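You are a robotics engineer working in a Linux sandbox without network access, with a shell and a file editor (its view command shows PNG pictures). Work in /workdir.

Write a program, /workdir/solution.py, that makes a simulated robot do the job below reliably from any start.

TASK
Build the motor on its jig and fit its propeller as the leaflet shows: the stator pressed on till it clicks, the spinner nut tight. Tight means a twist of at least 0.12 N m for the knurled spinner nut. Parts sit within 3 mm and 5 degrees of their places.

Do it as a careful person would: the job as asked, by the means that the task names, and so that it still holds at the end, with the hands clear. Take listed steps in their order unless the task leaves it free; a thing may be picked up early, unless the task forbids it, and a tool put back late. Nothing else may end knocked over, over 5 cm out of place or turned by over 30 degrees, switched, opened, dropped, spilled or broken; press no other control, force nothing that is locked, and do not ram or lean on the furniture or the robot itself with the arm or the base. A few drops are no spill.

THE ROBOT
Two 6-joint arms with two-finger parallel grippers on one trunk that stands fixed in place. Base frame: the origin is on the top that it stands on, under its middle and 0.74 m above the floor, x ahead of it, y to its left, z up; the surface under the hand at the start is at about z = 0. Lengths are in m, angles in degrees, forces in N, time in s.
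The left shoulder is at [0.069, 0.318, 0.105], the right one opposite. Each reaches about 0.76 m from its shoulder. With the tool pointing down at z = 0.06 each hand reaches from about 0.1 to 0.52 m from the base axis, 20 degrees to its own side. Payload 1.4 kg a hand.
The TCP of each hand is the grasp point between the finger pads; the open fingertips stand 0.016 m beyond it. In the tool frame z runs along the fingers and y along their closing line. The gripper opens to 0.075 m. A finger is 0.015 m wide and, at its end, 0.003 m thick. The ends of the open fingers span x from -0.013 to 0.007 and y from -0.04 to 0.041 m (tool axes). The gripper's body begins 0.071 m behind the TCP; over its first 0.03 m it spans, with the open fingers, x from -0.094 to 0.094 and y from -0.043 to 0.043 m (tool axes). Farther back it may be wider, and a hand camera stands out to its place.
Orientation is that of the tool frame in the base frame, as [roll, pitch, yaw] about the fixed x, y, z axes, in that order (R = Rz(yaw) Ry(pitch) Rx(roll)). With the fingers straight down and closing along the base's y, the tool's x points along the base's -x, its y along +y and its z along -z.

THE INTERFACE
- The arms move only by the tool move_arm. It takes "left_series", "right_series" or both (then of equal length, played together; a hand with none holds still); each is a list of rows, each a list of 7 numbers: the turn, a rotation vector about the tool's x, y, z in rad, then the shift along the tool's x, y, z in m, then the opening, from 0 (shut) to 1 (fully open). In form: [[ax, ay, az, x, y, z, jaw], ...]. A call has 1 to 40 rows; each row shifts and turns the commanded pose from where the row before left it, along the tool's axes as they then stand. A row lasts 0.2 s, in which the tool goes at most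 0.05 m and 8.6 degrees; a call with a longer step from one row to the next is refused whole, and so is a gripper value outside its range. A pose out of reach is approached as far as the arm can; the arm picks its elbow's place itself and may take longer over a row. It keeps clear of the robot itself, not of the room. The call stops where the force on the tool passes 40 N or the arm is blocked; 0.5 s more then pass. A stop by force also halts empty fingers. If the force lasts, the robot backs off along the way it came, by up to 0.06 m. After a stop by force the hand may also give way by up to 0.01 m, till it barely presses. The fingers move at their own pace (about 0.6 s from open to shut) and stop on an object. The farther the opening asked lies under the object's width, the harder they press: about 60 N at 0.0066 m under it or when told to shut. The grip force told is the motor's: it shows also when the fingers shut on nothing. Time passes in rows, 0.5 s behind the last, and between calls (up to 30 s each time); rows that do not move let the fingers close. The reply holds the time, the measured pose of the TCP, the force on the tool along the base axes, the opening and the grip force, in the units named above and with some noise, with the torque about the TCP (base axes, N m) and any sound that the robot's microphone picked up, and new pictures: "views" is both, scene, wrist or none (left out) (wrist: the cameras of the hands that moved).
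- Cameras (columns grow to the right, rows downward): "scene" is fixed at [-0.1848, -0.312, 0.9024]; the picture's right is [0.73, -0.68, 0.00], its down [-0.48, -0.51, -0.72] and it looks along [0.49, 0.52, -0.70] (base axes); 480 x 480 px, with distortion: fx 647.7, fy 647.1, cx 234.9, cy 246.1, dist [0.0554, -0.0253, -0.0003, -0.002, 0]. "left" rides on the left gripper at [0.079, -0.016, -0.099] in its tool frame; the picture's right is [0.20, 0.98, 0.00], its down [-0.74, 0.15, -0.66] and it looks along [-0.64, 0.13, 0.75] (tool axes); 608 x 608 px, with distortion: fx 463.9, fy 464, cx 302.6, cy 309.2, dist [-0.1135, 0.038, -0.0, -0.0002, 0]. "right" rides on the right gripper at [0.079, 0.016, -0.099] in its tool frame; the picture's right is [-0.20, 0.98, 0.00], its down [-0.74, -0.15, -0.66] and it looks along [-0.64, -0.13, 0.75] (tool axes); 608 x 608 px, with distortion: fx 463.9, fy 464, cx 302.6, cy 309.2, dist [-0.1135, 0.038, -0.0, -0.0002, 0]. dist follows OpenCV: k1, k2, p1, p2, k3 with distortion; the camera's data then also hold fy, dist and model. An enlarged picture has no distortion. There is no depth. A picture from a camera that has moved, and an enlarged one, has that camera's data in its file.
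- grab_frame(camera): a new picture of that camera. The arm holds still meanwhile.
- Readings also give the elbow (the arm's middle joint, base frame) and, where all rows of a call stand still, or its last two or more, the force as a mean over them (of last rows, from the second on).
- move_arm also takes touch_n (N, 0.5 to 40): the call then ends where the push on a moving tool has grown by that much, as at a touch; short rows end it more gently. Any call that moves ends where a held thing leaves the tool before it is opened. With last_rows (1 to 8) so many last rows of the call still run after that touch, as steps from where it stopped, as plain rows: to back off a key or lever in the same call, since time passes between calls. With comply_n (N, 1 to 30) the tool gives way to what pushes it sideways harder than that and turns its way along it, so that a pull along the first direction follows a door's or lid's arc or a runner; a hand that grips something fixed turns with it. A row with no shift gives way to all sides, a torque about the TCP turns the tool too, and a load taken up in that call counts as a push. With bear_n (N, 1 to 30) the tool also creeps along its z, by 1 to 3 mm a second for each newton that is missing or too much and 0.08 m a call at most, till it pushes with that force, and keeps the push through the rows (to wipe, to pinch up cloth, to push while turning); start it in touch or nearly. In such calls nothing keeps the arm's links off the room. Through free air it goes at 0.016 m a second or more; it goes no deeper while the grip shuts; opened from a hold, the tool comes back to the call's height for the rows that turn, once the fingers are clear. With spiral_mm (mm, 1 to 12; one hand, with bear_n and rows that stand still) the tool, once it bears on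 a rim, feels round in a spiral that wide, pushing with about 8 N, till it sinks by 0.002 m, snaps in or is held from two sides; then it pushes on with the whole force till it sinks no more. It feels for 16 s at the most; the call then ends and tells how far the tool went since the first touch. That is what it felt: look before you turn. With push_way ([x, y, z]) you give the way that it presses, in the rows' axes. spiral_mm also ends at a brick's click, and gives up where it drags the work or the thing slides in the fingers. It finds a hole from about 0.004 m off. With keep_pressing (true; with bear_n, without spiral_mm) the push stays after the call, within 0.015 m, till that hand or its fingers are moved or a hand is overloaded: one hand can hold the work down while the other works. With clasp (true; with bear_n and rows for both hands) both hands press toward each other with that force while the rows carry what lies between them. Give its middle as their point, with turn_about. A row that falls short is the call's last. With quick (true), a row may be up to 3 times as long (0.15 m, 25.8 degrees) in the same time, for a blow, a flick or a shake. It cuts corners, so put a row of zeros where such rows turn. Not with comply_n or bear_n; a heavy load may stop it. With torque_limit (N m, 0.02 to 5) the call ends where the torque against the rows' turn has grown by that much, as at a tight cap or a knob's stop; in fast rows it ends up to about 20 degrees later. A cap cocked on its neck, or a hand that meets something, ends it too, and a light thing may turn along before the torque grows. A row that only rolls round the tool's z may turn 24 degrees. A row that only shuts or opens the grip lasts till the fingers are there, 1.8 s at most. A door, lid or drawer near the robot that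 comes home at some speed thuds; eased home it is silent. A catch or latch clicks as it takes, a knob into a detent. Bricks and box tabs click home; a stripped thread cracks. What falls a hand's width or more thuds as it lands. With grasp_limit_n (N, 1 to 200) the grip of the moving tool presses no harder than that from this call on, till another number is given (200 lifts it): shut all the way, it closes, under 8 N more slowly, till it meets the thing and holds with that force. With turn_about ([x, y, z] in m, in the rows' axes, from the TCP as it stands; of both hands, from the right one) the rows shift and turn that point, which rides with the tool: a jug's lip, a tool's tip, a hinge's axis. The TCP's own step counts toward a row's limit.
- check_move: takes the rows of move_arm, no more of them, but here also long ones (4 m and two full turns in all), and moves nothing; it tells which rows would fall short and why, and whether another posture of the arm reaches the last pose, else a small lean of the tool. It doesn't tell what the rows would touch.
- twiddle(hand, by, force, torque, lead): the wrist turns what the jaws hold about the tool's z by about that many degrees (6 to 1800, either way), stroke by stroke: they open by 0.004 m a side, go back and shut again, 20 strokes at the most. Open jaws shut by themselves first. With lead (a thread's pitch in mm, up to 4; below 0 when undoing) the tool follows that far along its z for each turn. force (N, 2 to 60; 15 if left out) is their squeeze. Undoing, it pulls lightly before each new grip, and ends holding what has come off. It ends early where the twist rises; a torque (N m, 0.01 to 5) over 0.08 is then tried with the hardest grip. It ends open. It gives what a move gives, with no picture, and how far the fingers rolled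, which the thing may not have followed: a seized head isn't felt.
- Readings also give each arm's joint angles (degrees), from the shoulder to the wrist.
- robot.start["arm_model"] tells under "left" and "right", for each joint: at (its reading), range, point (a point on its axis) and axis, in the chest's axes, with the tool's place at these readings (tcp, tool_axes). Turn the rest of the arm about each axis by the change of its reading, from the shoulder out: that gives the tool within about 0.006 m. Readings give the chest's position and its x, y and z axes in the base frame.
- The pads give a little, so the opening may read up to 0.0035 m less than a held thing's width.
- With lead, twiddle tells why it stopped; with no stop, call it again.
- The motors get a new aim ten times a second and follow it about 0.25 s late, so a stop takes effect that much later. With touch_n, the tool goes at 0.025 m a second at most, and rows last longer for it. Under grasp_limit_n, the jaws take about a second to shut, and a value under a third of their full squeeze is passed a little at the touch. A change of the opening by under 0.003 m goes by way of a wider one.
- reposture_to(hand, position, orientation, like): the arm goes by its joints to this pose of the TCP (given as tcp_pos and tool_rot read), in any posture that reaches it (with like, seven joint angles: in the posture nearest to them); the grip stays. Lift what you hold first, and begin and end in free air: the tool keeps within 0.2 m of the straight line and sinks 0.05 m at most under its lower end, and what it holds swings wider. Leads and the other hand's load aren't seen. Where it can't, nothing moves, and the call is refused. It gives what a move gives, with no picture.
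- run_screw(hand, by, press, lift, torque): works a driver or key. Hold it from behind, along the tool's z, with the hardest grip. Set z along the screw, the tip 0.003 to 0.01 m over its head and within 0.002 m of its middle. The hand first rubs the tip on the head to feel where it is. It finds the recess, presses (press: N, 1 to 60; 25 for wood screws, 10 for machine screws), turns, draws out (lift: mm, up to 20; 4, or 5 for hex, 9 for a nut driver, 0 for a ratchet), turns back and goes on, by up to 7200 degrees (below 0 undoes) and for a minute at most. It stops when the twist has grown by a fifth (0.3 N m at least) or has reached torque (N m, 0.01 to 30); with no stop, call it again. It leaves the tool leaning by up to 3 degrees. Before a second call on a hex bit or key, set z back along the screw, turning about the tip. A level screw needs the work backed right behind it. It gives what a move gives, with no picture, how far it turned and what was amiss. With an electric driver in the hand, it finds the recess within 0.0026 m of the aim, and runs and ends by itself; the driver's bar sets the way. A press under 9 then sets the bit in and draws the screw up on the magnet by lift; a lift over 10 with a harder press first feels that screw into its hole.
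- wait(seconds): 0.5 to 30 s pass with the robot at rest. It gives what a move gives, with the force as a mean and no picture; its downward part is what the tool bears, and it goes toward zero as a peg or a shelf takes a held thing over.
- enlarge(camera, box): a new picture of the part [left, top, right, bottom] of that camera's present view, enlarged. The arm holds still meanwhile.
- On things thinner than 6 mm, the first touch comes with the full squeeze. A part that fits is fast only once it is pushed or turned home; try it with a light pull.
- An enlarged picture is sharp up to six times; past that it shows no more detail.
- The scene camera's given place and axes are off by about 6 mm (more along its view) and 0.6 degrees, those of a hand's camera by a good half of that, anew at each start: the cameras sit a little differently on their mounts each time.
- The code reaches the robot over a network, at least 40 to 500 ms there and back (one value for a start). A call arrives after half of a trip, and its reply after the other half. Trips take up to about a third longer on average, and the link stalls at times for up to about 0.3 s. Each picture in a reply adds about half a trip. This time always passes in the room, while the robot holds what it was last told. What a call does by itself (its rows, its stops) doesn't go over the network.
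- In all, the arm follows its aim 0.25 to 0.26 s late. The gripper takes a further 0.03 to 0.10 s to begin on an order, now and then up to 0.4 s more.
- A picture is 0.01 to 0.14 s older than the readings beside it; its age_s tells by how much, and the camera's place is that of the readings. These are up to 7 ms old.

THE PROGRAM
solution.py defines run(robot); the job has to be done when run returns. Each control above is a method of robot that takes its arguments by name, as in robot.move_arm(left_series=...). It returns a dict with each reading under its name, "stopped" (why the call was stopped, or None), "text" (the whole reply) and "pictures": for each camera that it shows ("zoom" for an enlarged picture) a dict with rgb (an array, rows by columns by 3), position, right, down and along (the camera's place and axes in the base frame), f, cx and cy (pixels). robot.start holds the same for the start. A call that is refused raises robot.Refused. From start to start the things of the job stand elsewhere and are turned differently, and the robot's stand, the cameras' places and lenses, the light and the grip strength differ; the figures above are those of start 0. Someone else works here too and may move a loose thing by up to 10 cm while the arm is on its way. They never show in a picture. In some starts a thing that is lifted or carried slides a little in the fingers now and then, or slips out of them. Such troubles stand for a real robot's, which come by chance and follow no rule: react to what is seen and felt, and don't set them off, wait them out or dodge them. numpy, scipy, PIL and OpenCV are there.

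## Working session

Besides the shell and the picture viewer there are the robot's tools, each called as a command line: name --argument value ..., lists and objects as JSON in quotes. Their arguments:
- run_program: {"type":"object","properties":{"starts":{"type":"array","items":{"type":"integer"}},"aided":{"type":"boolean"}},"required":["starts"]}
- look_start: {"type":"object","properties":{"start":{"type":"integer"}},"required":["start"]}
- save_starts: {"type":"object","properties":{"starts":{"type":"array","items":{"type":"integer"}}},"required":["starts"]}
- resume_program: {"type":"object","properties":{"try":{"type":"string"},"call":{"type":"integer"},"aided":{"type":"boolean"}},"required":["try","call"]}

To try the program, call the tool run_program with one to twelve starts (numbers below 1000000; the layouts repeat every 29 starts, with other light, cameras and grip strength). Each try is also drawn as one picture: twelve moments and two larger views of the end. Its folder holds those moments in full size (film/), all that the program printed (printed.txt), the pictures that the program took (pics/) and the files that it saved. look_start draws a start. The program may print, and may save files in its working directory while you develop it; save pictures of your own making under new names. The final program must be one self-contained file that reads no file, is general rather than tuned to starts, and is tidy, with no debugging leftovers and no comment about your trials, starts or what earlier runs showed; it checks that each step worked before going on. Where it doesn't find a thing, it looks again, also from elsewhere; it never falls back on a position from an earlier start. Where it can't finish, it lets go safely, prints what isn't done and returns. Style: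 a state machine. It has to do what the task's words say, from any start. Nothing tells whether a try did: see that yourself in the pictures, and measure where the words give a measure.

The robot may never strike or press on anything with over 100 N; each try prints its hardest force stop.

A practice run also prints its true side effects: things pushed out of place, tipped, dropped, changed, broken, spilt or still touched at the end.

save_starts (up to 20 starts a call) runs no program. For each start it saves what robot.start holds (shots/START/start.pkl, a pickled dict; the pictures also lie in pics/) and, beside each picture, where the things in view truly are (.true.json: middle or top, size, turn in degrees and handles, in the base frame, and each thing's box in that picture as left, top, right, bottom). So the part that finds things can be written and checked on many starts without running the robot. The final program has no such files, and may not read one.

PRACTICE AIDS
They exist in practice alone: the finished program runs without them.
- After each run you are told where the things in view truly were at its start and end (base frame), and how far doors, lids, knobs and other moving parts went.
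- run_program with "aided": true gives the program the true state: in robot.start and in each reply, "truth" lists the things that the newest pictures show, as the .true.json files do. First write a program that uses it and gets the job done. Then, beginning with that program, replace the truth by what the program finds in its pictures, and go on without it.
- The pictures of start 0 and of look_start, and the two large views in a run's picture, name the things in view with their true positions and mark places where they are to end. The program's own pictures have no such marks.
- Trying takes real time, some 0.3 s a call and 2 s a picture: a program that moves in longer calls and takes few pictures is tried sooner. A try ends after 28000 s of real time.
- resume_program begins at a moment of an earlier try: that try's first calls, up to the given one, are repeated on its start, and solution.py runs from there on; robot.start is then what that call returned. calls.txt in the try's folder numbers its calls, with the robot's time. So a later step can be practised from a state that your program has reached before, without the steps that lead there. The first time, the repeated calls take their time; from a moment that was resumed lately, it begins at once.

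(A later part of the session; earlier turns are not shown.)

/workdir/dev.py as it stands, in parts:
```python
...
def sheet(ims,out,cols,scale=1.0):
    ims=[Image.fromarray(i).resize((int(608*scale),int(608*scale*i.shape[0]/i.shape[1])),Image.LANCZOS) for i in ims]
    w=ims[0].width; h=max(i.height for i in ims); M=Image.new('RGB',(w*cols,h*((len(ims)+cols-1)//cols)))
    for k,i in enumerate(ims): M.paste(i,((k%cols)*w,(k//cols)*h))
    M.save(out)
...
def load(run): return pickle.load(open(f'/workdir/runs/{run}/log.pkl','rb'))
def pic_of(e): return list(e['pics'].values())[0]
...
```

```bash
cd /workdir && cat src/b_vision.py src/c_shapes.py
```

```text
# ---------------------------------------------------------------- pictures

CHANNELS = np.float32([[0.0, 0.0, 0.0], [1 / 3, 1 / 3, 1 / 3], [1.0, -1.0, 0.0], [0.5, 0.5, -1.0]])
ANY, LIGHT, WARM, YELLOW = 0, 1, 2, 3
BOTH, NEAR, FAR = 0, 1, -1
BINS = 16


class View:
    """A picture with its lens, placed by frame in whatever frame the caller works in."""

    def __init__(self, picture, frame=None):
        self.rgb = np.asarray(picture['rgb'])
        self.size = self.rgb.shape[0]
        self.focal = np.array([picture['f'], picture.get('fy', picture['f'])], float)
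        self.centre = np.array([picture['cx'], picture['cy']], float) - 0.5
        self.dist = np.asarray(picture.get('dist', np.zeros(5)), float)
        if frame is None:
            axes = np.stack([picture['right'], picture['down'], picture['along']], axis=1)
            frame = pose(picture['position'], Rotation.from_matrix(axes).as_matrix())
        self.frame = frame
        self.smooth = cv2.GaussianBlur(self.rgb.astype(np.float32), (0, 0), 0.9)
        self.maps = {}

    @property
    def eye(self):
        return self.frame[:3, 3]

    def project(self, points):
        local = (points - self.eye) @ self.frame[:3, :3]
        flat = np.clip(local[..., :2] / np.maximum(local[..., 2:], 1e-3), -3, 3)
        if self.dist.any():
            k1, k2, p1, p2 = self.dist[:4]
            x, y = flat[..., :1], flat[..., 1:]
            r2 = np.minimum(x * x + y * y, 1.2)
            flat = flat * (1 + r2 * (k1 + k2 * r2) + 2 * p1 * y + 2 * p2 * x) + r2 * np.array([p2, p1])
        return flat * self.focal + self.centre

    def rays(self, pixels):
        flat = (np.asarray(pixels, float) - self.centre) / self.focal
        flat = cv2.undistortPoints(flat.reshape(-1, 1, 2), np.eye(3), self.dist).reshape(flat.shape)
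        return np.concatenate([flat, np.ones(flat.shape[:-1] + (1,))], -1) @ self.frame[:3, :3].T

    def on_plane(self, pixels, height):
        rays = self.rays(pixels)
        return self.eye + rays * ((height - self.eye[2]) / np.minimum(rays[..., 2:], -1e-3))

    def scale(self, point):
        """Pixels per metre at that point."""
        return self.focal[0] / max((point - self.eye) @ self.frame[:3, 2], 0.02)

    def shows(self, pixels, margin=2):
        return np.all((pixels >= margin) & (pixels <= self.size - 1 - margin), axis=-1)

    def colours(self, pixels):
        grid = np.float32(pixels).reshape(-1, pixels.shape[-2], 2)
        out = cv2.remap(self.smooth, grid, None, cv2.INTER_LINEAR, borderMode=cv2.BORDER_REPLICATE)
        return out.reshape(pixels.shape[:-1] + (3,))

    def edge_maps(self, shrink):
        """For each channel and direction, how clearly an edge runs through each pixel."""
        if shrink not in self.maps:
            size = self.size // shrink
            small = cv2.resize(self.smooth[:size * shrink, :size * shrink], (size, size), interpolation=cv2.INTER_AREA)
            level = cv2.blur(small.mean(2), (5, 5)) + 25
            gx, gy = (cv2.Sobel(small, cv2.CV_32F, *way, scale=0.25) / level[..., None] for way in ((1, 0), (0, 1)))
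            maps = np.zeros((len(CHANNELS), BINS, size, size), np.uint8)
            for k in range(BINS // 2):
                c, s = np.cos(2 * np.pi * k / BINS), np.sin(2 * np.pi * k / BINS)
                across, along = np.float32(c) * gx + np.float32(s) * gy, np.float32(c) * gy - np.float32(s) * gx
                for channel in range(len(CHANNELS)):
                    step, slant = response(across, channel), np.abs(response(along, channel))
                    for index, signed in ((k, step), (k + BINS // 2, step if channel == ANY else -step)):
                        clear = np.maximum(signed - 1.5 * slant, 0)
                        maps[channel, index] = 255 * clear / (clear + 0.05)
            self.maps[shrink] = maps
        return self.maps[shrink]


def response(change, channel):
    if channel == ANY:
        return np.sqrt(np.einsum('...i,...i->...', change, change) / 2)
    return change @ CHANNELS[channel]


# ---------------------------------------------------------------- shapes

class Barrel:
    """An upright solid or hollow cylinder that hides what lies behind it."""

    def __init__(self, outer, bottom, top, inner=0.0, at=(0.0, 0.0)):
        self.outer, self.bottom, self.top, self.inner = outer * MM, bottom * MM, top * MM, inner * MM
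        self.at = np.array([*at, 0.0]) * MM

    def hides(self, points, eye):
        start, way = points - self.at, eye - points
        rise = np.where(np.abs(way[:, 2]) < 1e-9, 1e-9, way[:, 2])
        cuts = np.sort([(self.bottom - start[:, 2]) / rise, (self.top - start[:, 2]) / rise], axis=0)
        first, last = np.maximum(cuts[0], 0), np.minimum(cuts[1], 1)
        start, way = start[:, :2], way[:, :2]
        nearest = np.clip(-(start * way).sum(1) / ((way * way).sum(1) + 1e-12), first, last)
        radii = [np.linalg.norm(start + way * t[:, None], axis=1) for t in (nearest, first, last)]
        return (last > first) & (radii[0] < self.outer) & (np.maximum(radii[1], radii[2]) > self.inner)


class Hull:
    """A convex solid that hides what lies behind it."""

    def __init__(self, corners):
        self.planes = np.unique(np.round(ConvexHull(np.asarray(corners, float) * MM).equations, 7), axis=0)

    def hides(self, points, eye):
        height = points @ self.planes[:, :3].T + self.planes[:, 3]
        rate = (eye - points) @ self.planes[:, :3].T
        cut = -height / np.where(np.abs(rate) < 1e-12, 1e-12, rate)
        return np.where(rate < 0, cut, 0).max(1).clip(0) < np.where(rate >= 0, cut, 1).min(1).clip(None, 1)


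def block(xs, ys, zs):
    return Hull([(x, y, z) for x in xs for y in ys for z in zs])


class Shape:
    """The edges, solids and coloured faces of a thing. It is built in millimetres.

    An edge's channel names what is stronger on its inner side; below zero, on its outer side.
    An edge marked NEAR or FAR counts only where its outer side faces toward or away from the eye.
    """

    def __init__(self, pitch, symmetry=0.0):
        self.pitch, self.symmetry = pitch, symmetry
        self.edges, self.flanks, self.solids, self.faces = [], [], [], []

    def edge(self, points, tangents, outward, channel, weight, side=BOTH):
        rows = np.broadcast_arrays(points * MM, tangents, outward, np.array([[channel, weight, side]]))
        self.edges.append(np.concatenate(rows, axis=1))
        return self

    def circle(self, radius, height, channel=ANY, at=(0.0, 0.0), arc=(0, 360), weight=1.0, side=BOTH):
        span = (arc[1] - arc[0]) * DEG
        count = int(max(radius * span / self.pitch, 2 * span))
        angle = arc[0] * DEG + span * (np.arange(count) + 0.5) / count
        outward = np.stack([np.cos(angle), np.sin(angle), 0 * angle], axis=1)
        return self.edge(outward * radius + (*at, height), np.cross(UP, outward), outward, channel, weight, side)

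    def line(self, start, end, channel=ANY, outward=None, weight=1.0, side=BOTH):
        start, end = np.array(start, float), np.array(end, float)
        count = int(max(np.linalg.norm(end - start) / self.pitch, 2))
        points = start + (end - start) * ((np.arange(count) + 0.5) / count)[:, None]
        tangent = unit(end - start)
        outward = np.cross(tangent, UP) if outward is None else outward
        return self.edge(points, tangent, outward, channel, weight, side)

    def outline(self, corners, height, channel=ANY, weight=1.0, side=BOTH):
        for start, end in zip(corners, [*corners[1:], corners[0]]):
            self.line((*start, height), (*end, height), channel, weight=weight, side=side)
        return self

    def flank(self, low, high, channel=ANY, at=(0.0, 0.0), weight=1.0):
        """The two sides of a cone or cylinder between two (radius, height) pairs."""
        self.flanks.append((np.array([low, high]) * MM, np.array([*at, 0.0]) * MM, channel, weight))
        return self

    def solid(self, *solids):
        self.solids += solids
        return self

    def face(self, paint, radius, height, count=16, at=(0.0, 0.0), phase=0.0):
        angle = phase * DEG + np.arange(count) * 2 * np.pi / count
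        ring = np.stack([np.cos(angle), np.sin(angle), 0 * angle], axis=1)
        self.faces.append((paint, (ring * radius + (*at, height)) * MM))
        return self

    def hides(self, points, eye):
        hidden = np.zeros(len(points), bool)
        for solid in self.solids:
            hidden |= solid.hides(points, eye)
        return hidden

    def edges_from(self, eye):
        """Rows of point, tangent, outward way, channel and weight, with the flanks as seen from eye."""
        rows = list(self.edges)
        for ((r0, z0), (r1, z1)), at, channel, weight in self.flanks:
            offset = eye - at
            apart = (r0 + (r1 - r0) * (offset[2] - z0) / (z1 - z0)) / max(np.hypot(offset[0], offset[1]), 1e-6)
            if abs(apart) < 0.95:
                count = int(max((z1 - z0) / MM / self.pitch, 2))
                along = ((np.arange(count) + 0.5) / count)[:, None]
                for angle in np.arctan2(offset[1], offset[0]) + np.arccos(apart) * np.array([-1, 1]):
                    outward = np.array([np.cos(angle), np.sin(angle), 0.0])
                    start, end = at + outward * r0 + UP * z0, at + outward * r1 + UP * z1
                    parts = start + (end - start) * along, unit(end - start), outward, np.array([channel, weight, BOTH])
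                    rows.append(np.concatenate(np.broadcast_arrays(*parts), axis=1))
        rows = np.concatenate(rows)
        return rows[rows[:, 11] * (unit(eye - rows[:, :3]) * rows[:, 6:9]).sum(1) >= 0]


def hidden_by(screens, points, eye):
    """Which points are out of sight behind the (shape, frame) pairs."""
    hidden = np.zeros(len(points), bool)
    for shape, frame in screens:
        back = inverse(frame)
        hidden |= shape.hides(carry(back, points), carry(back, eye))
    return hidden


class Trace:
    """The edge points of a shape that a view should show, and how they lie in the picture."""

    def __init__(self, view, shape, frame, screens=(), margin=3):
        rows = shape.edges_from(carry(inverse(frame), view.eye))
        points = carry(frame, rows[:, :3])
        pixels = view.project(points)
        lifted = points + 0.4 * MM * unit(view.eye - points)
        facing = ~hidden_by([(shape, frame)], lifted, view.eye)
        keep = facing & view.shows(pixels, margin) & ~hidden_by(screens, lifted, view.eye)
        self.share = rows[keep, 10].sum() / max(rows[facing, 10].sum(), 1e-6)
        rows, self.points, self.pixels = rows[keep], points[keep], pixels[keep]
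        self.local, self.channel, self.weight = rows[:, :3], rows[:, 9].astype(int), rows[:, 10]
        self.along = unit(view.project(self.points + 1e-5 * rows[:, 3:6] @ frame[:3, :3].T) - self.pixels)
        outward = view.project(self.points + 1e-5 * rows[:, 6:9] @ frame[:3, :3].T) - self.pixels
        normal = self.along[:, ::-1] * (1, -1)
        flip = ((normal * outward).sum(1) > 0) == (self.channel >= 0)
        self.normal = np.where(flip[:, None], -normal, normal)
        self.channel = np.abs(self.channel)

    def search(self, view, reach):
        """Offset in pixels along each normal to the likeliest edge within reach, and its clearness."""
        stride = max(1.0, reach / 10)
        steps = np.arange(-np.ceil(reach / stride) - 2, np.ceil(reach / stride) + 3) * stride
        line = self.pixels[:, None] + self.normal[:, None] * steps[None, :, None]
        profile = sum(view.colours(line + side * self.along[:, None]) for side in (-1.5, 0, 1.5)) / 3
        change = (profile[:, 2:] - profile[:, :-2]) / (profile.mean((1, 2)) + 25)[:, None, None]
        strength = np.zeros(change.shape[:2])
        for channel in np.unique(self.channel):
            strength[self.channel == channel] = response(change[self.channel == channel], channel)
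        before, middle, after = strength[:, :-2], strength[:, 1:-1], strength[:, 2:]
        peak = (middle >= before) & (middle > after) & (middle > 0.012)
        offsets = steps[2:-2] + stride * 0.5 * (after - before) / np.maximum(2 * middle - before - after, 1e-6)
        clear = np.where(peak, middle / (np.abs(middle) + 0.05), 0)
        best = (clear * np.exp(-0.5 * (np.clip(offsets / reach, -9, 9) / 0.7) ** 2)).argmax(1)
        rows = np.arange(len(best))
        return np.where(peak[rows, best], offsets[rows, best], 0), clear[rows, best]


def scan(view, shape, frames, offsets, screens=(), grain=1.0 * MM):
    """Try each frame at each offset against the picture's edges; gives the best score and frame."""
    shrink = int(np.clip(round(grain * view.scale(frames[0][:3, 3])), 1, 16))
    maps = view.edge_maps(shrink)
    best = (0.0, frames[0])
    for frame in frames:
        trace = Trace(view, shape, frame, screens, margin=-20)
        if len(trace.points) < 12:
            continue
        pick = np.unique(np.linspace(0, len(trace.points) - 1, 140).astype(int))
        way = np.round(np.arctan2(trace.normal[pick, 1], trace.normal[pick, 0]) * BINS / (2 * np.pi)).astype(int) % BINS
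        pixels = view.project(np.float32(trace.points[pick][None] + offsets[:, None]))
        cells = np.clip(((pixels + 0.5) / shrink).astype(int), 0, maps.shape[-1] - 1)
        found = maps[trace.channel[pick], way, cells[..., 1], cells[..., 0]] * view.shows(pixels)
        scores = found @ trace.weight[pick] / (255 * trace.weight[pick].sum())
        if scores.max() > best[0]:
            best = (scores.max(), shifted(frame, offsets[scores.argmax()]))
    return best


def lattice(reach, step, heights=(0.0,)):
    ticks = np.arange(-np.ceil(reach / step), np.ceil(reach / step) + 1) * step
    return np.array([(x, y, z) for x in ticks for y in ticks for z in heights if np.hypot(x, y) <= reach + step])


def nudged(frame, step):
    return pose(frame[:3, 3] + step[:3], spin(step[3:]) @ frame[:3, :3])


def fit(views, shape, frame, slack, screens=(), reach=1.5 * MM, prior=None):
    """Move frame till the shape's edges lie on the pictures' edges.

    slack is how far it is expected to differ from prior: three shifts and three turns.
    Gives the frame, the share of its visible edges that were found, and the share that is visible.
    """
    prior = frame if prior is None else prior
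    stiffness = 1 / np.asarray(slack, float) ** 2
    support = share = 0.0
    for shrink in (1.0, 0.7, 0.5, 0.35, 0.25, 0.2):
        rows = []
        for view in views:
            trace = Trace(view, shape, frame, screens)
            if len(trace.points) >= 8:
                span = max(reach * shrink * view.scale(frame[:3, 3]), 2.5)
                offsets, clear = trace.search(view, span)
                rows.append((view, trace, trace.pixels + trace.normal * offsets[:, None], clear, span))
        if not rows:
            return frame, 0.0, 0.0
        for _ in range(3):
            drift = np.concatenate([frame[:3, 3] - prior[:3, 3], spin_vector(frame[:3, :3] @ prior[:3, :3].T)])
            normal, pull, found = np.diag(stiffness), -stiffness * drift, []
            for view, trace, targets, clear, span in rows:
                points = carry(frame, trace.local)
                pixels = view.project(points)
                miss = ((targets - pixels) * trace.normal).sum(1)
                slope = ((view.project(points + 1e-5 * np.eye(3)[:, None]) - pixels) * trace.normal).sum(2).T / 1e-5
                slope = np.concatenate([slope, np.cross(points - frame[:3, 3], slope)], axis=1)
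                weight = trace.weight * clear / (1 + (miss / (0.3 * span)) ** 2) ** 2
                weight = weight * min(1.0, 60 / len(miss)) / (0.25 * span) ** 2
                normal, pull = normal + (slope.T * weight) @ slope, pull + (slope.T * weight) @ miss
                found.append(np.average((np.abs(miss) < 0.6 * span) & (clear > 0.3), weights=trace.weight))
            frame = nudged(frame, np.linalg.solve(normal, pull))
        support, share = float(np.mean(found)), max(row[1].share for row in rows)
    return frame, support, share


# ---------------------------------------------------------------- the gripper

def fingertips():
    """The outline of the fully open fingertips, in the tool's frame."""
    shape = Shape(0.4)
    for side in (-1, 1):
        inward = np.array([0.0, -side, 0.0])
        for start, end, outward, weight in (
                ((4.25, 0.0, 14.7), (-4.05, 0.0, 14.7), inward, 2),
                ((-7.05, 0.0, 13.06), (-20.98, 0.05, -2.3), inward, 1),
                ((5.57, 3.18, 12.7), (5.5, 6.06, -3.3), -inward, 1),
                ((5.05, 0.15, 14.7), (5.05, 0.75, 14.7), UP, 5),
                ((5.25, 1.3, 15.2), (5.25, 1.9, 15.2), UP, 5)):
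            ends = [(x, side * (37.5 + y), z) for x, y, z in (start, end)]
            shape.line(*ends, -LIGHT, outward, weight)
    return shape


def gripper(opening):
    """What the fingers and the palm hide from the hand's camera, in the tool's frame."""
    shape = Shape(1.0).solid(block((-100, 30), (-100, 100), (-110, -64)))
    tip = [(6, -0.3, 15.8), (-6, -0.3, 15.8), (6, 3.5, 15.8), (-6, 3.5, 15.8)]
    knee = [(7.5, -0.3, -12), (-29, -0.3, -12), (7.5, 8.5, -12), (-29, 8.5, -12)]
    root = [(13, 0, -66), (-64, 0, -66), (13, 30, -66), (-64, 30, -66)]
    for side in (-1, 1):
        for corners in (tip + knee, knee + root):
            shape.solid(Hull([(x, side * (opening / MM / 2 + y), z) for x, y, z in corners]))
    return shape
```

```bash
cd /workdir && cat xl.py dev.py t6.py mont.py
```

```text
import pickle
np.set_printoptions(precision=4, suppress=True, linewidth=200)
BASE={'left':np.array([0.06,0.3,0.105]),'right':np.array([0.06,-0.3,0.105])}
def read_pose(r,h): return pose(r[h+'_tcp_pos'],Rotation.from_euler('xyz',r[h+'_tool_rot'],degrees=True).as_matrix())
def proj(pic,P):
    d=np.asarray(P)-pic['position']; z=d@pic['along']; u=(d@pic['right'])/z; v=(d@pic['down'])/z
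    k=pic.get('dist'); s=1
    if k is not None: r2=u*u+v*v; s=1+k[0]*r2+k[1]*r2*r2
    return np.stack([pic['cx']+pic['f']*u*s,pic['cy']+pic.get('fy',pic['f'])*v*s],-1),z
def zbox(uv,half,size=608):
    half=min(max(half,size/12+1),size/2)
    c=np.clip(uv,half,size-half); return [c[0]-half,c[1]-half,c[0]+half,c[1]+half]
class X:
    def __init__(s, robot):
        s.robot=robot; s.r=robot.start; s.log=[]; s.jaw={'left':1.0,'right':1.0}
    def T(s,h): return read_pose(s.r,h)
    def play(s,h,path,still=0,**kw):
        rows=[]; a=s.T(h)
        for b in path:
            d=inverse(a)@b; rows.append([*map(float,spin_vector(d[:3,:3])),*map(float,d[:3,3]),s.jaw[h]]); a=b
        rows+=[[0,0,0,0,0,0,s.jaw[h]]]*still
        for i in range(0,len(rows),40):
            s.r=s.robot.move_arm(**{h+'_series':rows[i:i+40]},**kw)
            if s.r['stopped']: print('STOP',s.r['stopped']); break
        return s.r
    def go(s,h,T,step=0.035,n=None,**kw):
        a=to_polar(BASE[h],s.T(h)); b=to_polar(BASE[h],T)
        if polar_slack(b)<1: print('UNREACHABLE',T[:3,3],polar_slack(b)); return None
        fine=[from_polar(BASE[h],a+(b-a)*t) for t in np.linspace(0,1,11)]
        L=max(max(np.linalg.norm((inverse(p)@q)[:3,3])/step,np.linalg.norm(spin_vector(p[:3,:3].T@q[:3,:3]))/(7*DEG)) for p,q in zip(fine,fine[1:]))*10
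        n=n or int(np.ceil(L))
        return s.play(h,[from_polar(BASE[h],a+(b-a)*t) for t in np.linspace(0,1,n+1)[1:]],**kw)
    def settle(s,h,T,**kw):
        if s.go(h,T,**kw) is None: return False
        s.go(h,T); return True
    def grip(s,h,w,**kw):
        s.jaw[h]=w/0.075; return s.play(h,[],still=1,**kw)
    def show(s,h,tag='',T=None):
        A=s.T(h); e=''
        if T is not None: e=f'err {np.round((A-T)[:3,3]*1e3,1)} {np.round(spin_vector(A[:3,:3]@T[:3,:3].T)/DEG,1)}'
        print(tag,'t',s.r['t'],'p',A[:3,3],e,'F',s.r[h+'_contact_force'],'w',s.r[h+'_grip_width'],s.r['stopped'] or '')
    def keep(s,tag,h,r):
        s.log.append(dict(tag=tag,hand=h,state={k:v for k,v in s.r.items() if k not in('pictures','text')},pics=r['pictures'],truth=r.get('truth')))
    def grab(s,cam,tag=''):
        r=s.robot.grab_frame(camera=cam); s.keep(tag,cam,r); return r['pictures'][cam]
    def zoom(s,cam,box,tag=''):
        r=s.robot.enlarge(camera=cam,box=[int(b) for b in box]); s.keep(tag,cam,r); return r['pictures']['zoom']
    def save(s): pickle.dump(s.log,open('log.pkl','wb'))
import pickle, sys, time, json, glob
from PIL import Image
for f in sorted(glob.glob('/workdir/src/[a-c]_*.py')): exec(open(f).read())
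exec(open('/workdir/xl.py').read())
def sheet(ims,out,cols,scale=1.0):
    ims=[Image.fromarray(i).resize((int(608*scale),int(608*scale*i.shape[0]/i.shape[1])),Image.LANCZOS) for i in ims]
    w=ims[0].width; h=max(i.height for i in ims); M=Image.new('RGB',(w*cols,h*((len(ims)+cols-1)//cols)))
    for k,i in enumerate(ims): M.paste(i,((k%cols)*w,(k//cols)*h))
    M.save(out)
def draw(view,items,screens=(),text='',gain=1.0,up=1):
    im=np.clip(view.rgb*gain,0,255).astype(np.uint8)
    if up>1: im=cv2.resize(im,None,fx=up,fy=up,interpolation=cv2.INTER_CUBIC)
    for k,(shape,frame) in enumerate(items):
        t=Trace(view,shape,frame,screens)
        for p in t.pixels: cv2.circle(im,tuple(int(round(c*16)) for c in (p+0.5)*up-0.5),14,[(255,0,255),(0,255,0),(0,200,255),(255,255,0)][k%4],-1,cv2.LINE_AA,4)
    cv2.putText(im,text,(5,18),0,0.6,(255,255,255),2)
    return im
def load(run): return pickle.load(open(f'/workdir/runs/{run}/log.pkl','rb'))
def pic_of(e): return list(e['pics'].values())[0]
def calibrate(make,params,free,data,reach=0.5e-3,rounds=4,slack=(.02,.02,.02,.1,.1,.1),verbose=True,damp=3,refit=True):
    """data: list of [views, frame, screens]; joint LS over shape parameters and poses."""
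    params=dict(params); sl=np.array(slack)
    for it in range(rounds):
        shape=make(**params); H=np.zeros((len(free),)*2); g=np.zeros(len(free)); res=[]
        alts=[make(**{**params,k:params[k]+0.0002}) for k in free]; back=[]
        for d in data:
            views,frame,screens=d
            if not isinstance(views,list): views=[views]
            if refit and it==0: frame,sup,_=fit(views,shape,frame,sl,screens,reach=reach*2); d[1]=frame
            A=np.diag(1/sl**2)*0.1; B=np.zeros((6,len(free))); a=np.zeros(6)
            for view in views:
                t=Trace(view,shape,frame,screens)
                if len(t.points)<10: continue
                span=max(2.5,reach*view.scale(frame[:3,3])*(1 if it<rounds//2 else .5)); off,clear=t.search(view,span)
                eye=carry(inverse(frame),view.eye); base=shape.edges_from(eye)[:,:3]
                idx=np.array([np.argmin(np.abs(base-l).sum(1)) for l in t.local])
                S=((view.project(t.points+1e-5*np.eye(3)[:,None])-t.pixels)*t.normal).sum(2).T/1e-5
                Jp=np.concatenate([S,np.cross(t.points-frame[:3,3],S)],1)
                cols=[]
                for alt in alts:
                    b=alt.edges_from(eye)[:,:3]
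                    if len(b)!=len(base): b=base
                    cols.append((S*((b[idx]-base[idx])@frame[:3,:3].T)).sum(1)/0.0002)
                Js=np.stack(cols,1); w=t.weight*clear/(1+(off/(0.5*span))**2)**2
                A+=(Jp.T*w)@Jp; B+=(Jp.T*w)@Js; a+=(Jp.T*w)@off
                H+=(Js.T*w)@Js; g+=(Js.T*w)@off; res.append(np.median(np.abs(off[clear>0.3])))
            Ai=np.linalg.inv(A); H-=B.T@Ai@B; g-=B.T@Ai@a; back.append((Ai,B,a))
        step=np.linalg.solve(H+np.eye(len(free))*damp,g)
        for k,s in zip(free,step): params[k]+=s
        for d,(Ai,B,a) in zip(data,back): d[1]=nudged(d[1],Ai@(a-B@step))
    sd=np.sqrt(np.diag(np.linalg.inv(H+np.eye(len(free))*1e-3)))
    if verbose: print('  '.join(f'{k}={params[k]:.2f}({s:.2f})' for k,s in zip(free,sd)),'med px',np.round(np.nanmean(res),2))
    return params
import inspect
def defaults(f): return {k:p.default for k,p in inspect.signature(f).parameters.items()}
def mounts(L):
    out={}
    for h in BASE:
        z=[e for e in L if e['tag']=='tipzoom' and e['hand']==h][:2]
        if not z: continue
        vs=[View(pic_of(e)) for e in z]; M=inverse(read_pose(z[0]['state'],h))@vs[0].frame
        for v in vs: v.frame=M
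        sc,F=scan(vs[0],fingertips(),[np.eye(4)],lattice(.011,.0005,np.arange(-14,15)*.0007),grain=.4e-3)
        way=unit(carry(F,[0,-.0375,.014])-M[:3,3])
        sc,F=scan(vs[1],fingertips(),[F],np.arange(-80,81)[:,None]*way*.25e-3,grain=.4e-3)
        F,sup,_=fit(vs,fingertips(),F,(.005,.005,.005,.002,.002,.002),reach=.8e-3,prior=np.eye(4))
        out[h]=inverse(F)@M
    return out
def handview(e,M): 
    T=read_pose(e['state'],e['hand']); return View(pic_of(e),T@M[e['hand']]),[(gripper(e['state'][e['hand']+'_grip_width']),T)]
exec(open('dev.py').read())
def sq(a): return [(a,-a),(a,a),(-a,a),(-a,-a)]
def jig(a=59.6,t=7.5,R=42,h=34,s=49.5,sr=3.7,sz=8.5,p=33,pr=1.75,Rn=42,hn=34):
    j=Shape(3.0)
    j.outline(sq(a),t,-LIGHT,side=FAR).circle(R,h,ANY,side=FAR).circle(Rn,hn,LIGHT,side=NEAR).flank((R,10),(R,32),LIGHT)
    j.solid(Barrel(41.5,8,33.5),block((-59,59),(-59,59),(0,7)))
    for x,y in sq(s): j.circle(sr,sz,LIGHT,at=(x,y))
    for x,y in((p,0),(0,p),(-p,0),(0,-p)): j.flank((pr,36),(pr,41),-LIGHT,at=(x,y),weight=2)
    return j
def bearing(R=9.5,H=6,so=8.1,si=5.4,sz=5.9,Rb=9.5,zb=0.3,Rt=9.5,zt=5.7):
    return Shape(.6).circle(so,sz,WARM).circle(si,sz,-WARM).circle(Rt,zt,side=FAR).circle(Rb,zb,side=NEAR).flank((R,.6),(R,5.4)).solid(Barrel(9.2,0,5.6,3.8))
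def spacer(R=9.5,zt=7.7,zb=.3,ri=6.3,zi=7.7,Rt=9.5,Rb=9.5):
    return Shape(.6).circle(Rt,zt,YELLOW,side=FAR).circle(Rb,zb,YELLOW,side=NEAR).circle(ri,zi,side=NEAR).flank((R,.6),(R,7.4),YELLOW).solid(Barrel(9.2,0,7.5,6.7))
def washer(R=11,zt=4.7,zb=.3,ri=3.3,zi=4.7,Rt=11,Rb=11):
    return Shape(.6).circle(Rt,zt,WARM,side=FAR).circle(Rb,zb,WARM,side=NEAR).circle(ri,zi,side=NEAR).flank((R,.6),(R,4.4),WARM).solid(Barrel(10.7,0,4.5,3.7))
def foot(p=33,hr=2.1,t=4,ar=6.5,ae=6.5,D=19,R=12,zt=27.6,Ri=9.7,zi=27.6,C=14,cz=10):
    f=Shape(1.2)
    f.circle(R,zt).circle(Ri,zi).flank((R,14),(R,26)).circle(C,cz,side=FAR).flank((C,5),(C,9))
    for k in range(4):
        c,s=np.cos(k*np.pi/2),np.sin(k*np.pi/2); P=lambda x,y:(c*x-s*y,s*x+c*y,t)
        f.circle(hr,t,-LIGHT,at=(p*c,p*s),weight=2).circle(ae,t,WARM,at=(p*c,p*s),arc=(90*k-85,90*k+85)).circle(D,t,WARM,arc=(90*k+24,90*k+66))
        f.line(P(19,-ar),P(33,-ar),WARM).line(P(33,ar),P(19,ar),WARM)
    return f.solid(Barrel(11.7,0,27.4,10),Barrel(13.6,0,9.5,10))
def stator(ro=13.8,ri=12.2,z=14,zi=14,zb=0,rb=12.2,R=22.3,tz=12,tw=4.8):
    f=Shape(1.0).circle(ro,z,ANY).circle(ri,zi,ANY).circle(rb,zb,side=FAR)
    for k in range(12):
        c,s=np.cos(k*np.pi/6),np.sin(k*np.pi/6); P=lambda x,y,z:(c*x-s*y,s*x+c*y,z)
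        f.line(P(R,-4,tz),P(R,4,tz),ANY,side=NEAR)
    return f.solid(Barrel(13.5,0,13.7,12.6))
def bell(R=27,zt=28,zb=0,band=17,hub=11,hz=32,hp=17.5,hr=4.7,sr=2.9,st=54,tr=2.3,Rb=27):
    f=Shape(1.5).circle(R,zt,-WARM,side=FAR).circle(R,band,ANY,side=NEAR).circle(Rb,zb,-LIGHT,side=NEAR).flank((R,1),(R,27),-LIGHT).circle(hub,hz).flank((sr,34),(sr,52),WARM,weight=2).circle(tr,st)
    for k in range(6): f.circle(hr,zt,at=(hp*np.cos(k*np.pi/3),hp*np.sin(k*np.pi/3)))
    return f.solid(Barrel(26.6,0,27),Barrel(10.6,27,31),Barrel(2.6,30,53))
def nut(R=11,h=12,zb=.3,r1=9.4,r2=6.6,r3=3.5,tr=2.2,Rh=11):
    return Shape(.8).circle(Rh,h,side=NEAR).circle(R,zb,side=NEAR).flank((R,1),(R,11)).flank((R,h),(r1,17)).flank((r1,17),(r2,21.5)).flank((r2,21.5),(r3,25.3)).circle(tr,26).solid(Barrel(10.5,0,11.5),Barrel(8.5,11,17),Barrel(6,17,21))
def prop(R=10,zt=9.7,zb=.3,ri=3.3,zi=9.7):
    return Shape(.6).circle(R,zt,ANY,side=FAR).circle(R,zb,-LIGHT,side=NEAR).circle(ri,zi).flank((R,1),(R,9),-LIGHT).solid(Barrel(9.7,0,9.5,3.7))
Ls={r:load(r) for r in('007_start0','007_start2')}; Ms={r:mounts(L) for r,L in Ls.items()}
def gather(tag,make,z0,yaws=(0,),reach=.012):
    data=[]
    for r,L in Ls.items():
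        for e in L:
            if e['tag']!=tag or (tag!='jig' and 'zoom' not in e['pics']): continue
            v,scr=handview(e,Ms[r]); T={t['name'].split()[-1]:t for t in e['truth']}
            c=(.328,.3 if r[-1]=='0' else -.05) if tag=='jig' else T[tag]['centre'][:2]; y0=0 if tag=='jig' else T[tag]['yaw']
            tilt=spin(np.array([1.7,1.5,0])*DEG)
            sc,F=scan(v,make(),[pose((*c,z0),tilt@spin(UP*(y+y0)*DEG)) for y in yaws],lattice(reach,.001 if tag!='jig' else .002,np.arange(-3,4)*.003),scr,grain=1e-3 if tag!='jig' else 2e-3)
            F,sup,_=fit([v],make(),F,(.02,.02,.02,.03,.03,.1),scr,reach=2e-3)
            data.append([v,F,scr])
    return data
if __name__=='__main__':
  ims=[]
  for tag,make,z0,yaws,fixed in[('jig',jig,0,(-4,0),'p h'),('bearing',bearing,.014,(0,),'R H sz'),('spacer',spacer,.014,(0,),'R zt'),('washer',washer,.014,(0,),'R zt'),('foot',foot,0,(-6,-3,0,39,42,45),'p t'),('stator',stator,0,np.arange(0,30,5),'ro z tw'),('bell',bell,0,np.arange(0,60,6),'R zt'),('nut',nut,0,(0,),'R h'),('propeller',prop,.014,(0,),'R zt')]:
    data=gather(tag,make,z0,yaws); P=defaults(make); print(tag,end=': ')
    P=calibrate(make,P,[k for k in P if k not in fixed.split()],data,reach=1e-3,rounds=8,slack=(.02,.02,.02,.05,.05,.1))
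    print('   z',[round(d[1][2,3]*1e3,1) for d in data][:8],'tilt',[np.round(d[1][:2,2]/DEG,1).tolist() for d in data][:6])
    v,F,scr=data[-2]; ims.append(draw(v,[(make(**P),F)],scr,tag,gain=1.3))
  sheet(ims,'v/a.png',3,1)
import sys
from PIL import Image
def mont(files, out, cols=3, scale=1.0):
    ims=[Image.open(f).convert('RGB') for f in files]
    ims=[i.resize((int(i.width*scale),int(i.height*scale)),Image.LANCZOS) for i in ims]
    w=max(i.width for i in ims); h=max(i.height for i in ims)
    rows=(len(ims)+cols-1)//cols
    M=Image.new('RGB',(w*cols,h*rows))
    for k,i in enumerate(ims): M.paste(i,((k%cols)*w,(k//cols)*h))
    M.save(out)
if __name__=='__main__':
    mont(sys.argv[4:], sys.argv[1], int(sys.argv[2]), float(sys.argv[3]))
```

View /workdir/start0/pics/000_scene.png

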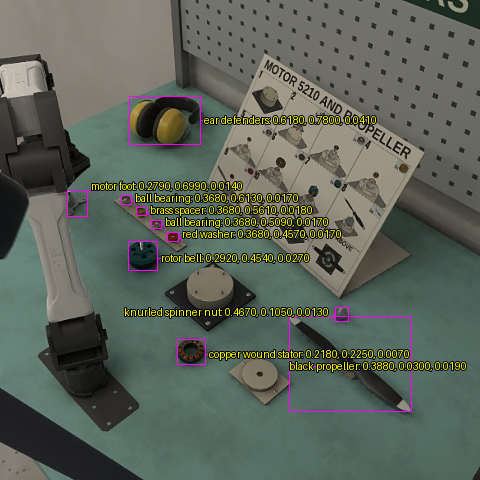

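```bash
cd /workdir && cat e3.py && ls runs runs/007_start0 runs/007_start0/pics | head -80 && time python3 t6.py
```

```text
def run(robot):
    x=X(robot)
    T={t['name'].split()[-1]:np.array(t['centre']) for t in robot.start['truth']}
    jig=T['propeller']+[-0.05,0.25,0.015]; T['jig']=jig
    def near(c): return min(BASE,key=lambda h:np.linalg.norm((c-BASE[h])[:2]))
    def azim(h,c): return np.arctan2(*(c-BASE[h])[1::-1])
    def high(h,c):
        a=azim(h,c); r=min(np.linalg.norm((c-BASE[h])[:2]),0.36)
        x.go(h,pose((BASE[h][0]+r*np.cos(a),BASE[h][1]+r*np.sin(a),0.15),fingers_down(a,10*DEG)))
    for h in BASE:
        high(h,x.T(h)[:3,3])
        for w in (0.075,0.04,0.02,0.0):
            x.grip(h,w); pic=x.grab(h,f'tips')
            for sg in ((-1,1) if w>0.03 else (0,)):
                uv,d=proj(pic,carry(x.T(h),[-0.003,sg*w/2,0.008]))
                if w in(0.075,0.0): x.zoom(h,zbox(uv,55),'tipzoom')
        x.grip(h,0.075)
    h=near(jig); high(h,jig); a=azim(h,jig)
    for yaw,lean,back,z in [(0,0,0,.085),(30,0,0,.085),(60,0,0,.085),(90,0,0,.085),(45,0,0,.085),(0,0,0,.085),(-30,0,0,.085),(-60,0,0,.085),(-90,0,0,.085),(-45,0,0,.085),(0,0,0,.085),(0,15,0,.085),(0,15,-.04,.14),(0,-15,.02,.085),(0,0,-.04,.12),(40,15,0,.1),(-40,15,0,.1)]:
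        yaw=a+yaw*DEG
        G=pose((jig[0]-back*np.cos(yaw),jig[1]-back*np.sin(yaw),z),fingers_down(yaw,lean*DEG))
        if x.settle(h,G): x.show(h,'jig',G); x.grab(h,'jig')
    high(h,jig)
    plan=[('foot',0.045,0.06),('bearing',0.016,0.045),('spacer',0.016,0.045),('washer',0.016,0.045),('bell',0.04,0.085),('stator',0.03,0.045),('nut',0.02,0.055),('propeller',0.025,0.05)]
    for name,rad,z in plan:
        c=T[name]; h=near(c); a=azim(h,c); high(h,c)
        for yaw,lean in((-50,0),(0,10),(50,0)):
            G=pose((*c[:2],z+0.03),fingers_down(a+yaw*DEG,lean*DEG))
            if x.go(h,G) is None: continue
            G=pose((*c[:2],z),G[:3,:3])
            x.settle(h,G); x.show(h,name,G)
            pic=x.grab(h,name); uv,d=proj(pic,c)
            x.zoom(h,zbox(uv,rad/d*464+20),name)
            x.go(h,shifted(G,UP*0.03))
        high(h,c); high(h,BASE[h]+[0.3,0,0])
    x.save()
runs:
002_start0
003_start0
004_start0
005_start0
006_start0
007_start0
007_start2

runs/007_start0:
calls.txt
film
film.png
log.pkl
pics
printed.txt
solution.py

runs/007_start0/pics:
000_left.json
000_left.png
000_right.json
000_right.png
000_scene.json
000_scene.png
003_left.json
003_left.png
004_zoom.json
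004_zoom.png
005_zoom.json
005_zoom.png
007_left.json
007_left.png
010_left.json
010_left.png
012_left.json
012_left.png
013_zoom.json
013_zoom.png
018_right.json
018_right.png
019_zoom.json
019_zoom.png
020_zoom.json
020_zoom.png
022_right.json
022_right.png
024_right.json
024_right.png
026_right.json
026_right.png
027_zoom.json
027_zoom.png
034_left.json
034_left.png
037_left.json
037_left.png
041_left.json
041_left.png
044_left.json
044_left.png
048_left.json
048_left.png
051_left.json
051_left.png
055_left.json
055_left.png
058_left.json
058_left.png
062_left.json
062_left.png
065_left.json
065_left.png
069_left.json
069_left.png
072_left.json
072_left.png
076_left.json
076_left.png
079_left.json
jig: a=59.68(0.05)  t=6.62(0.07)  R=41.99(0.03)  s=49.51(0.04)  sr=3.86(0.02)  sz=8.43(0.06)  pr=2.11(0.02)  Rn=42.11(0.04)  hn=34.61(0.15) med px 0.14
   z [np.float64(1.5), np.float64(1.3), np.float64(0.2), np.float64(-0.5), np.float64(0.5), np.float64(1.6), np.float64(2.2), np.float64(2.4)] tilt [[1.1, -2.0], [1.3, -2.1], [1.6, -2.0], [1.6, -2.0], [1.4, -2.0], [1.1, -2.0]]
bearing: so=8.00(0.01)  si=5.41(0.01)  Rb=9.50(0.02)  zb=0.58(0.03)  Rt=9.21(0.02)  zt=6.30(0.03) med px 0.21
   z [np.float64(15.4), np.float64(13.4), np.float64(12.4), np.float64(14.3), np.float64(12.8), np.float64(13.1)] tilt [[2.0, -1.8], [2.5, -2.0], [2.5, -1.6], [2.0, -1.7], [2.6, -1.3], [2.3, -1.3]]
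spacer: zb=0.19(0.08)  ri=6.64(0.02)  zi=7.73(0.10)  Rt=9.61(0.02)  Rb=9.59(0.02) med px 0.3
   z [np.float64(12.8), np.float64(11.6), np.float64(10.3), np.float64(11.5), np.float64(9.8), np.float64(10.1)] tilt [[1.6, -1.5], [2.6, -2.4], [2.5, -2.0], [2.5, -0.9], [2.3, -1.0], [2.2, -1.3]]
washer: zb=0.37(0.10)  ri=3.26(0.02)  zi=4.72(0.09)  Rt=11.09(0.02)  Rb=11.09(0.02) med px 0.18
   z [np.float64(13.7), np.float64(12.2), np.float64(11.3), np.float64(14.1), np.float64(12.1), np.float64(12.6)] tilt [[1.4, -1.7], [1.8, -2.6], [2.1, -2.3], [1.7, -1.6], [1.6, -1.2], [1.8, -1.4]]
foot: hr=2.32(0.01)  ar=6.52(0.02)  ae=6.35(0.02)  D=18.86(0.53)  R=12.47(0.01)  zt=27.65(0.05)  Ri=9.71(0.02)  zi=27.04(0.05)  C=14.52(0.04)  cz=8.98(0.31) med px 0.15
   z [np.float64(3.4), np.float64(3.6), np.float64(1.4), np.float64(2.2)] tilt [[3.1, -1.4], [0.6, -2.0], [1.3, -1.7], [1.4, -1.7]]
stator: ri=12.10(31.62)  zi=13.79(0.02)  zb=0.38(0.11)  rb=12.34(0.05)  R=22.09(0.03)  tz=12.40(0.09) med px 0.77
   z [np.float64(3.8), np.float64(7.5), np.float64(7.8), np.float64(3.8), np.float64(3.9), np.float64(4.3)] tilt [[2.4, -1.0], [-0.8, -2.0], [0.0, -2.2], [0.5, -3.6], [0.5, -3.2], [2.2, -3.2]]
bell: zb=-1.14(0.28)  band=16.38(0.07)  hub=11.06(0.02)  hz=31.83(0.04)  hp=17.60(0.02)  hr=4.94(0.01)  sr=3.10(0.01)  st=52.28(31.62)  tr=2.26(31.62)  Rb=26.82(0.08) med px 0.22
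   z [np.float64(4.0), np.float64(2.1), np.float64(1.9), np.float64(2.8)] tilt [[2.1, -1.6], [2.5, -2.0], [2.5, -1.2], [0.0, -1.3]]
nut: zb=0.06(0.10)  r1=9.14(0.04)  r2=7.42(0.04)  r3=3.53(31.62)  tr=2.01(0.02)  Rh=11.04(0.02) med px 0.46
   z [np.float64(1.8), np.float64(1.9), np.float64(1.9), np.float64(1.0)] tilt [[0.6, -2.7], [1.1, -1.2], [-0.5, -2.8], [1.0, -1.8]]
propeller: zb=0.63(0.06)  ri=3.06(0.01)  zi=9.40(0.05) med px 0.49
   z [np.float64(26.5), np.float64(24.7), np.float64(24.7), np.float64(24.3), np.float64(23.9), np.float64(24.9)] tilt [[0.7, -1.4], [-0.3, -2.6], [0.5, -0.5], [0.7, -1.1], [1.0, -1.4], [0.6, 1.0]]
real	0m14.155s
user	0m18.942s
sys	0m0.830s
```

```bash
cd /workdir && cat > t7.py <<'E'
exec(open('dev.py').read())
L=load('007_start0')
ims=[]
for tag in ['foot','bearing','spacer','washer','bell','stator','nut','propeller']:
    es=[e for e in L if e['tag']==tag and 'zoom' in e['pics']]
    ims.append(np.clip(pic_of(es[len(es)//2])['rgb']*1.4,0,255).astype(np.uint8))
es=[e for e in L if e['tag']=='jig']; ims.append(np.clip(pic_of(es[0])['rgb']*1.4,0,255).astype(np.uint8))
sheet(ims,'v/a.png',3,0.85)
E
python3 t7.py; ls runs/00[2-6]_start0/pics | head -60
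```

```text
runs/002_start0/pics:
000_left.json
000_left.png
000_right.json
000_right.png
000_scene.json
000_scene.png
001_zoom.json
001_zoom.png

runs/003_start0/pics:
000_left.json
000_left.png
000_right.json
000_right.png
000_scene.json
000_scene.png
001_zoom.json
001_zoom.png
002_zoom.json
002_zoom.png
003_zoom.json
003_zoom.png
004_zoom.json
004_zoom.png
005_zoom.json
005_zoom.png
006_zoom.json
006_zoom.png
007_zoom.json
007_zoom.png
008_zoom.json
008_zoom.png
009_zoom.json
009_zoom.png
010_zoom.json
010_zoom.png
011_zoom.json
011_zoom.png

runs/004_start0/pics:
000_left.json
000_left.png
000_right.json
000_right.png
000_scene.json
000_scene.png

runs/005_start0/pics:
000_left.json
000_left.png
000_right.json
000_right.png
000_scene.json
000_scene.png
007_left.json
007_left.png
009_left.json
009_left.png
```

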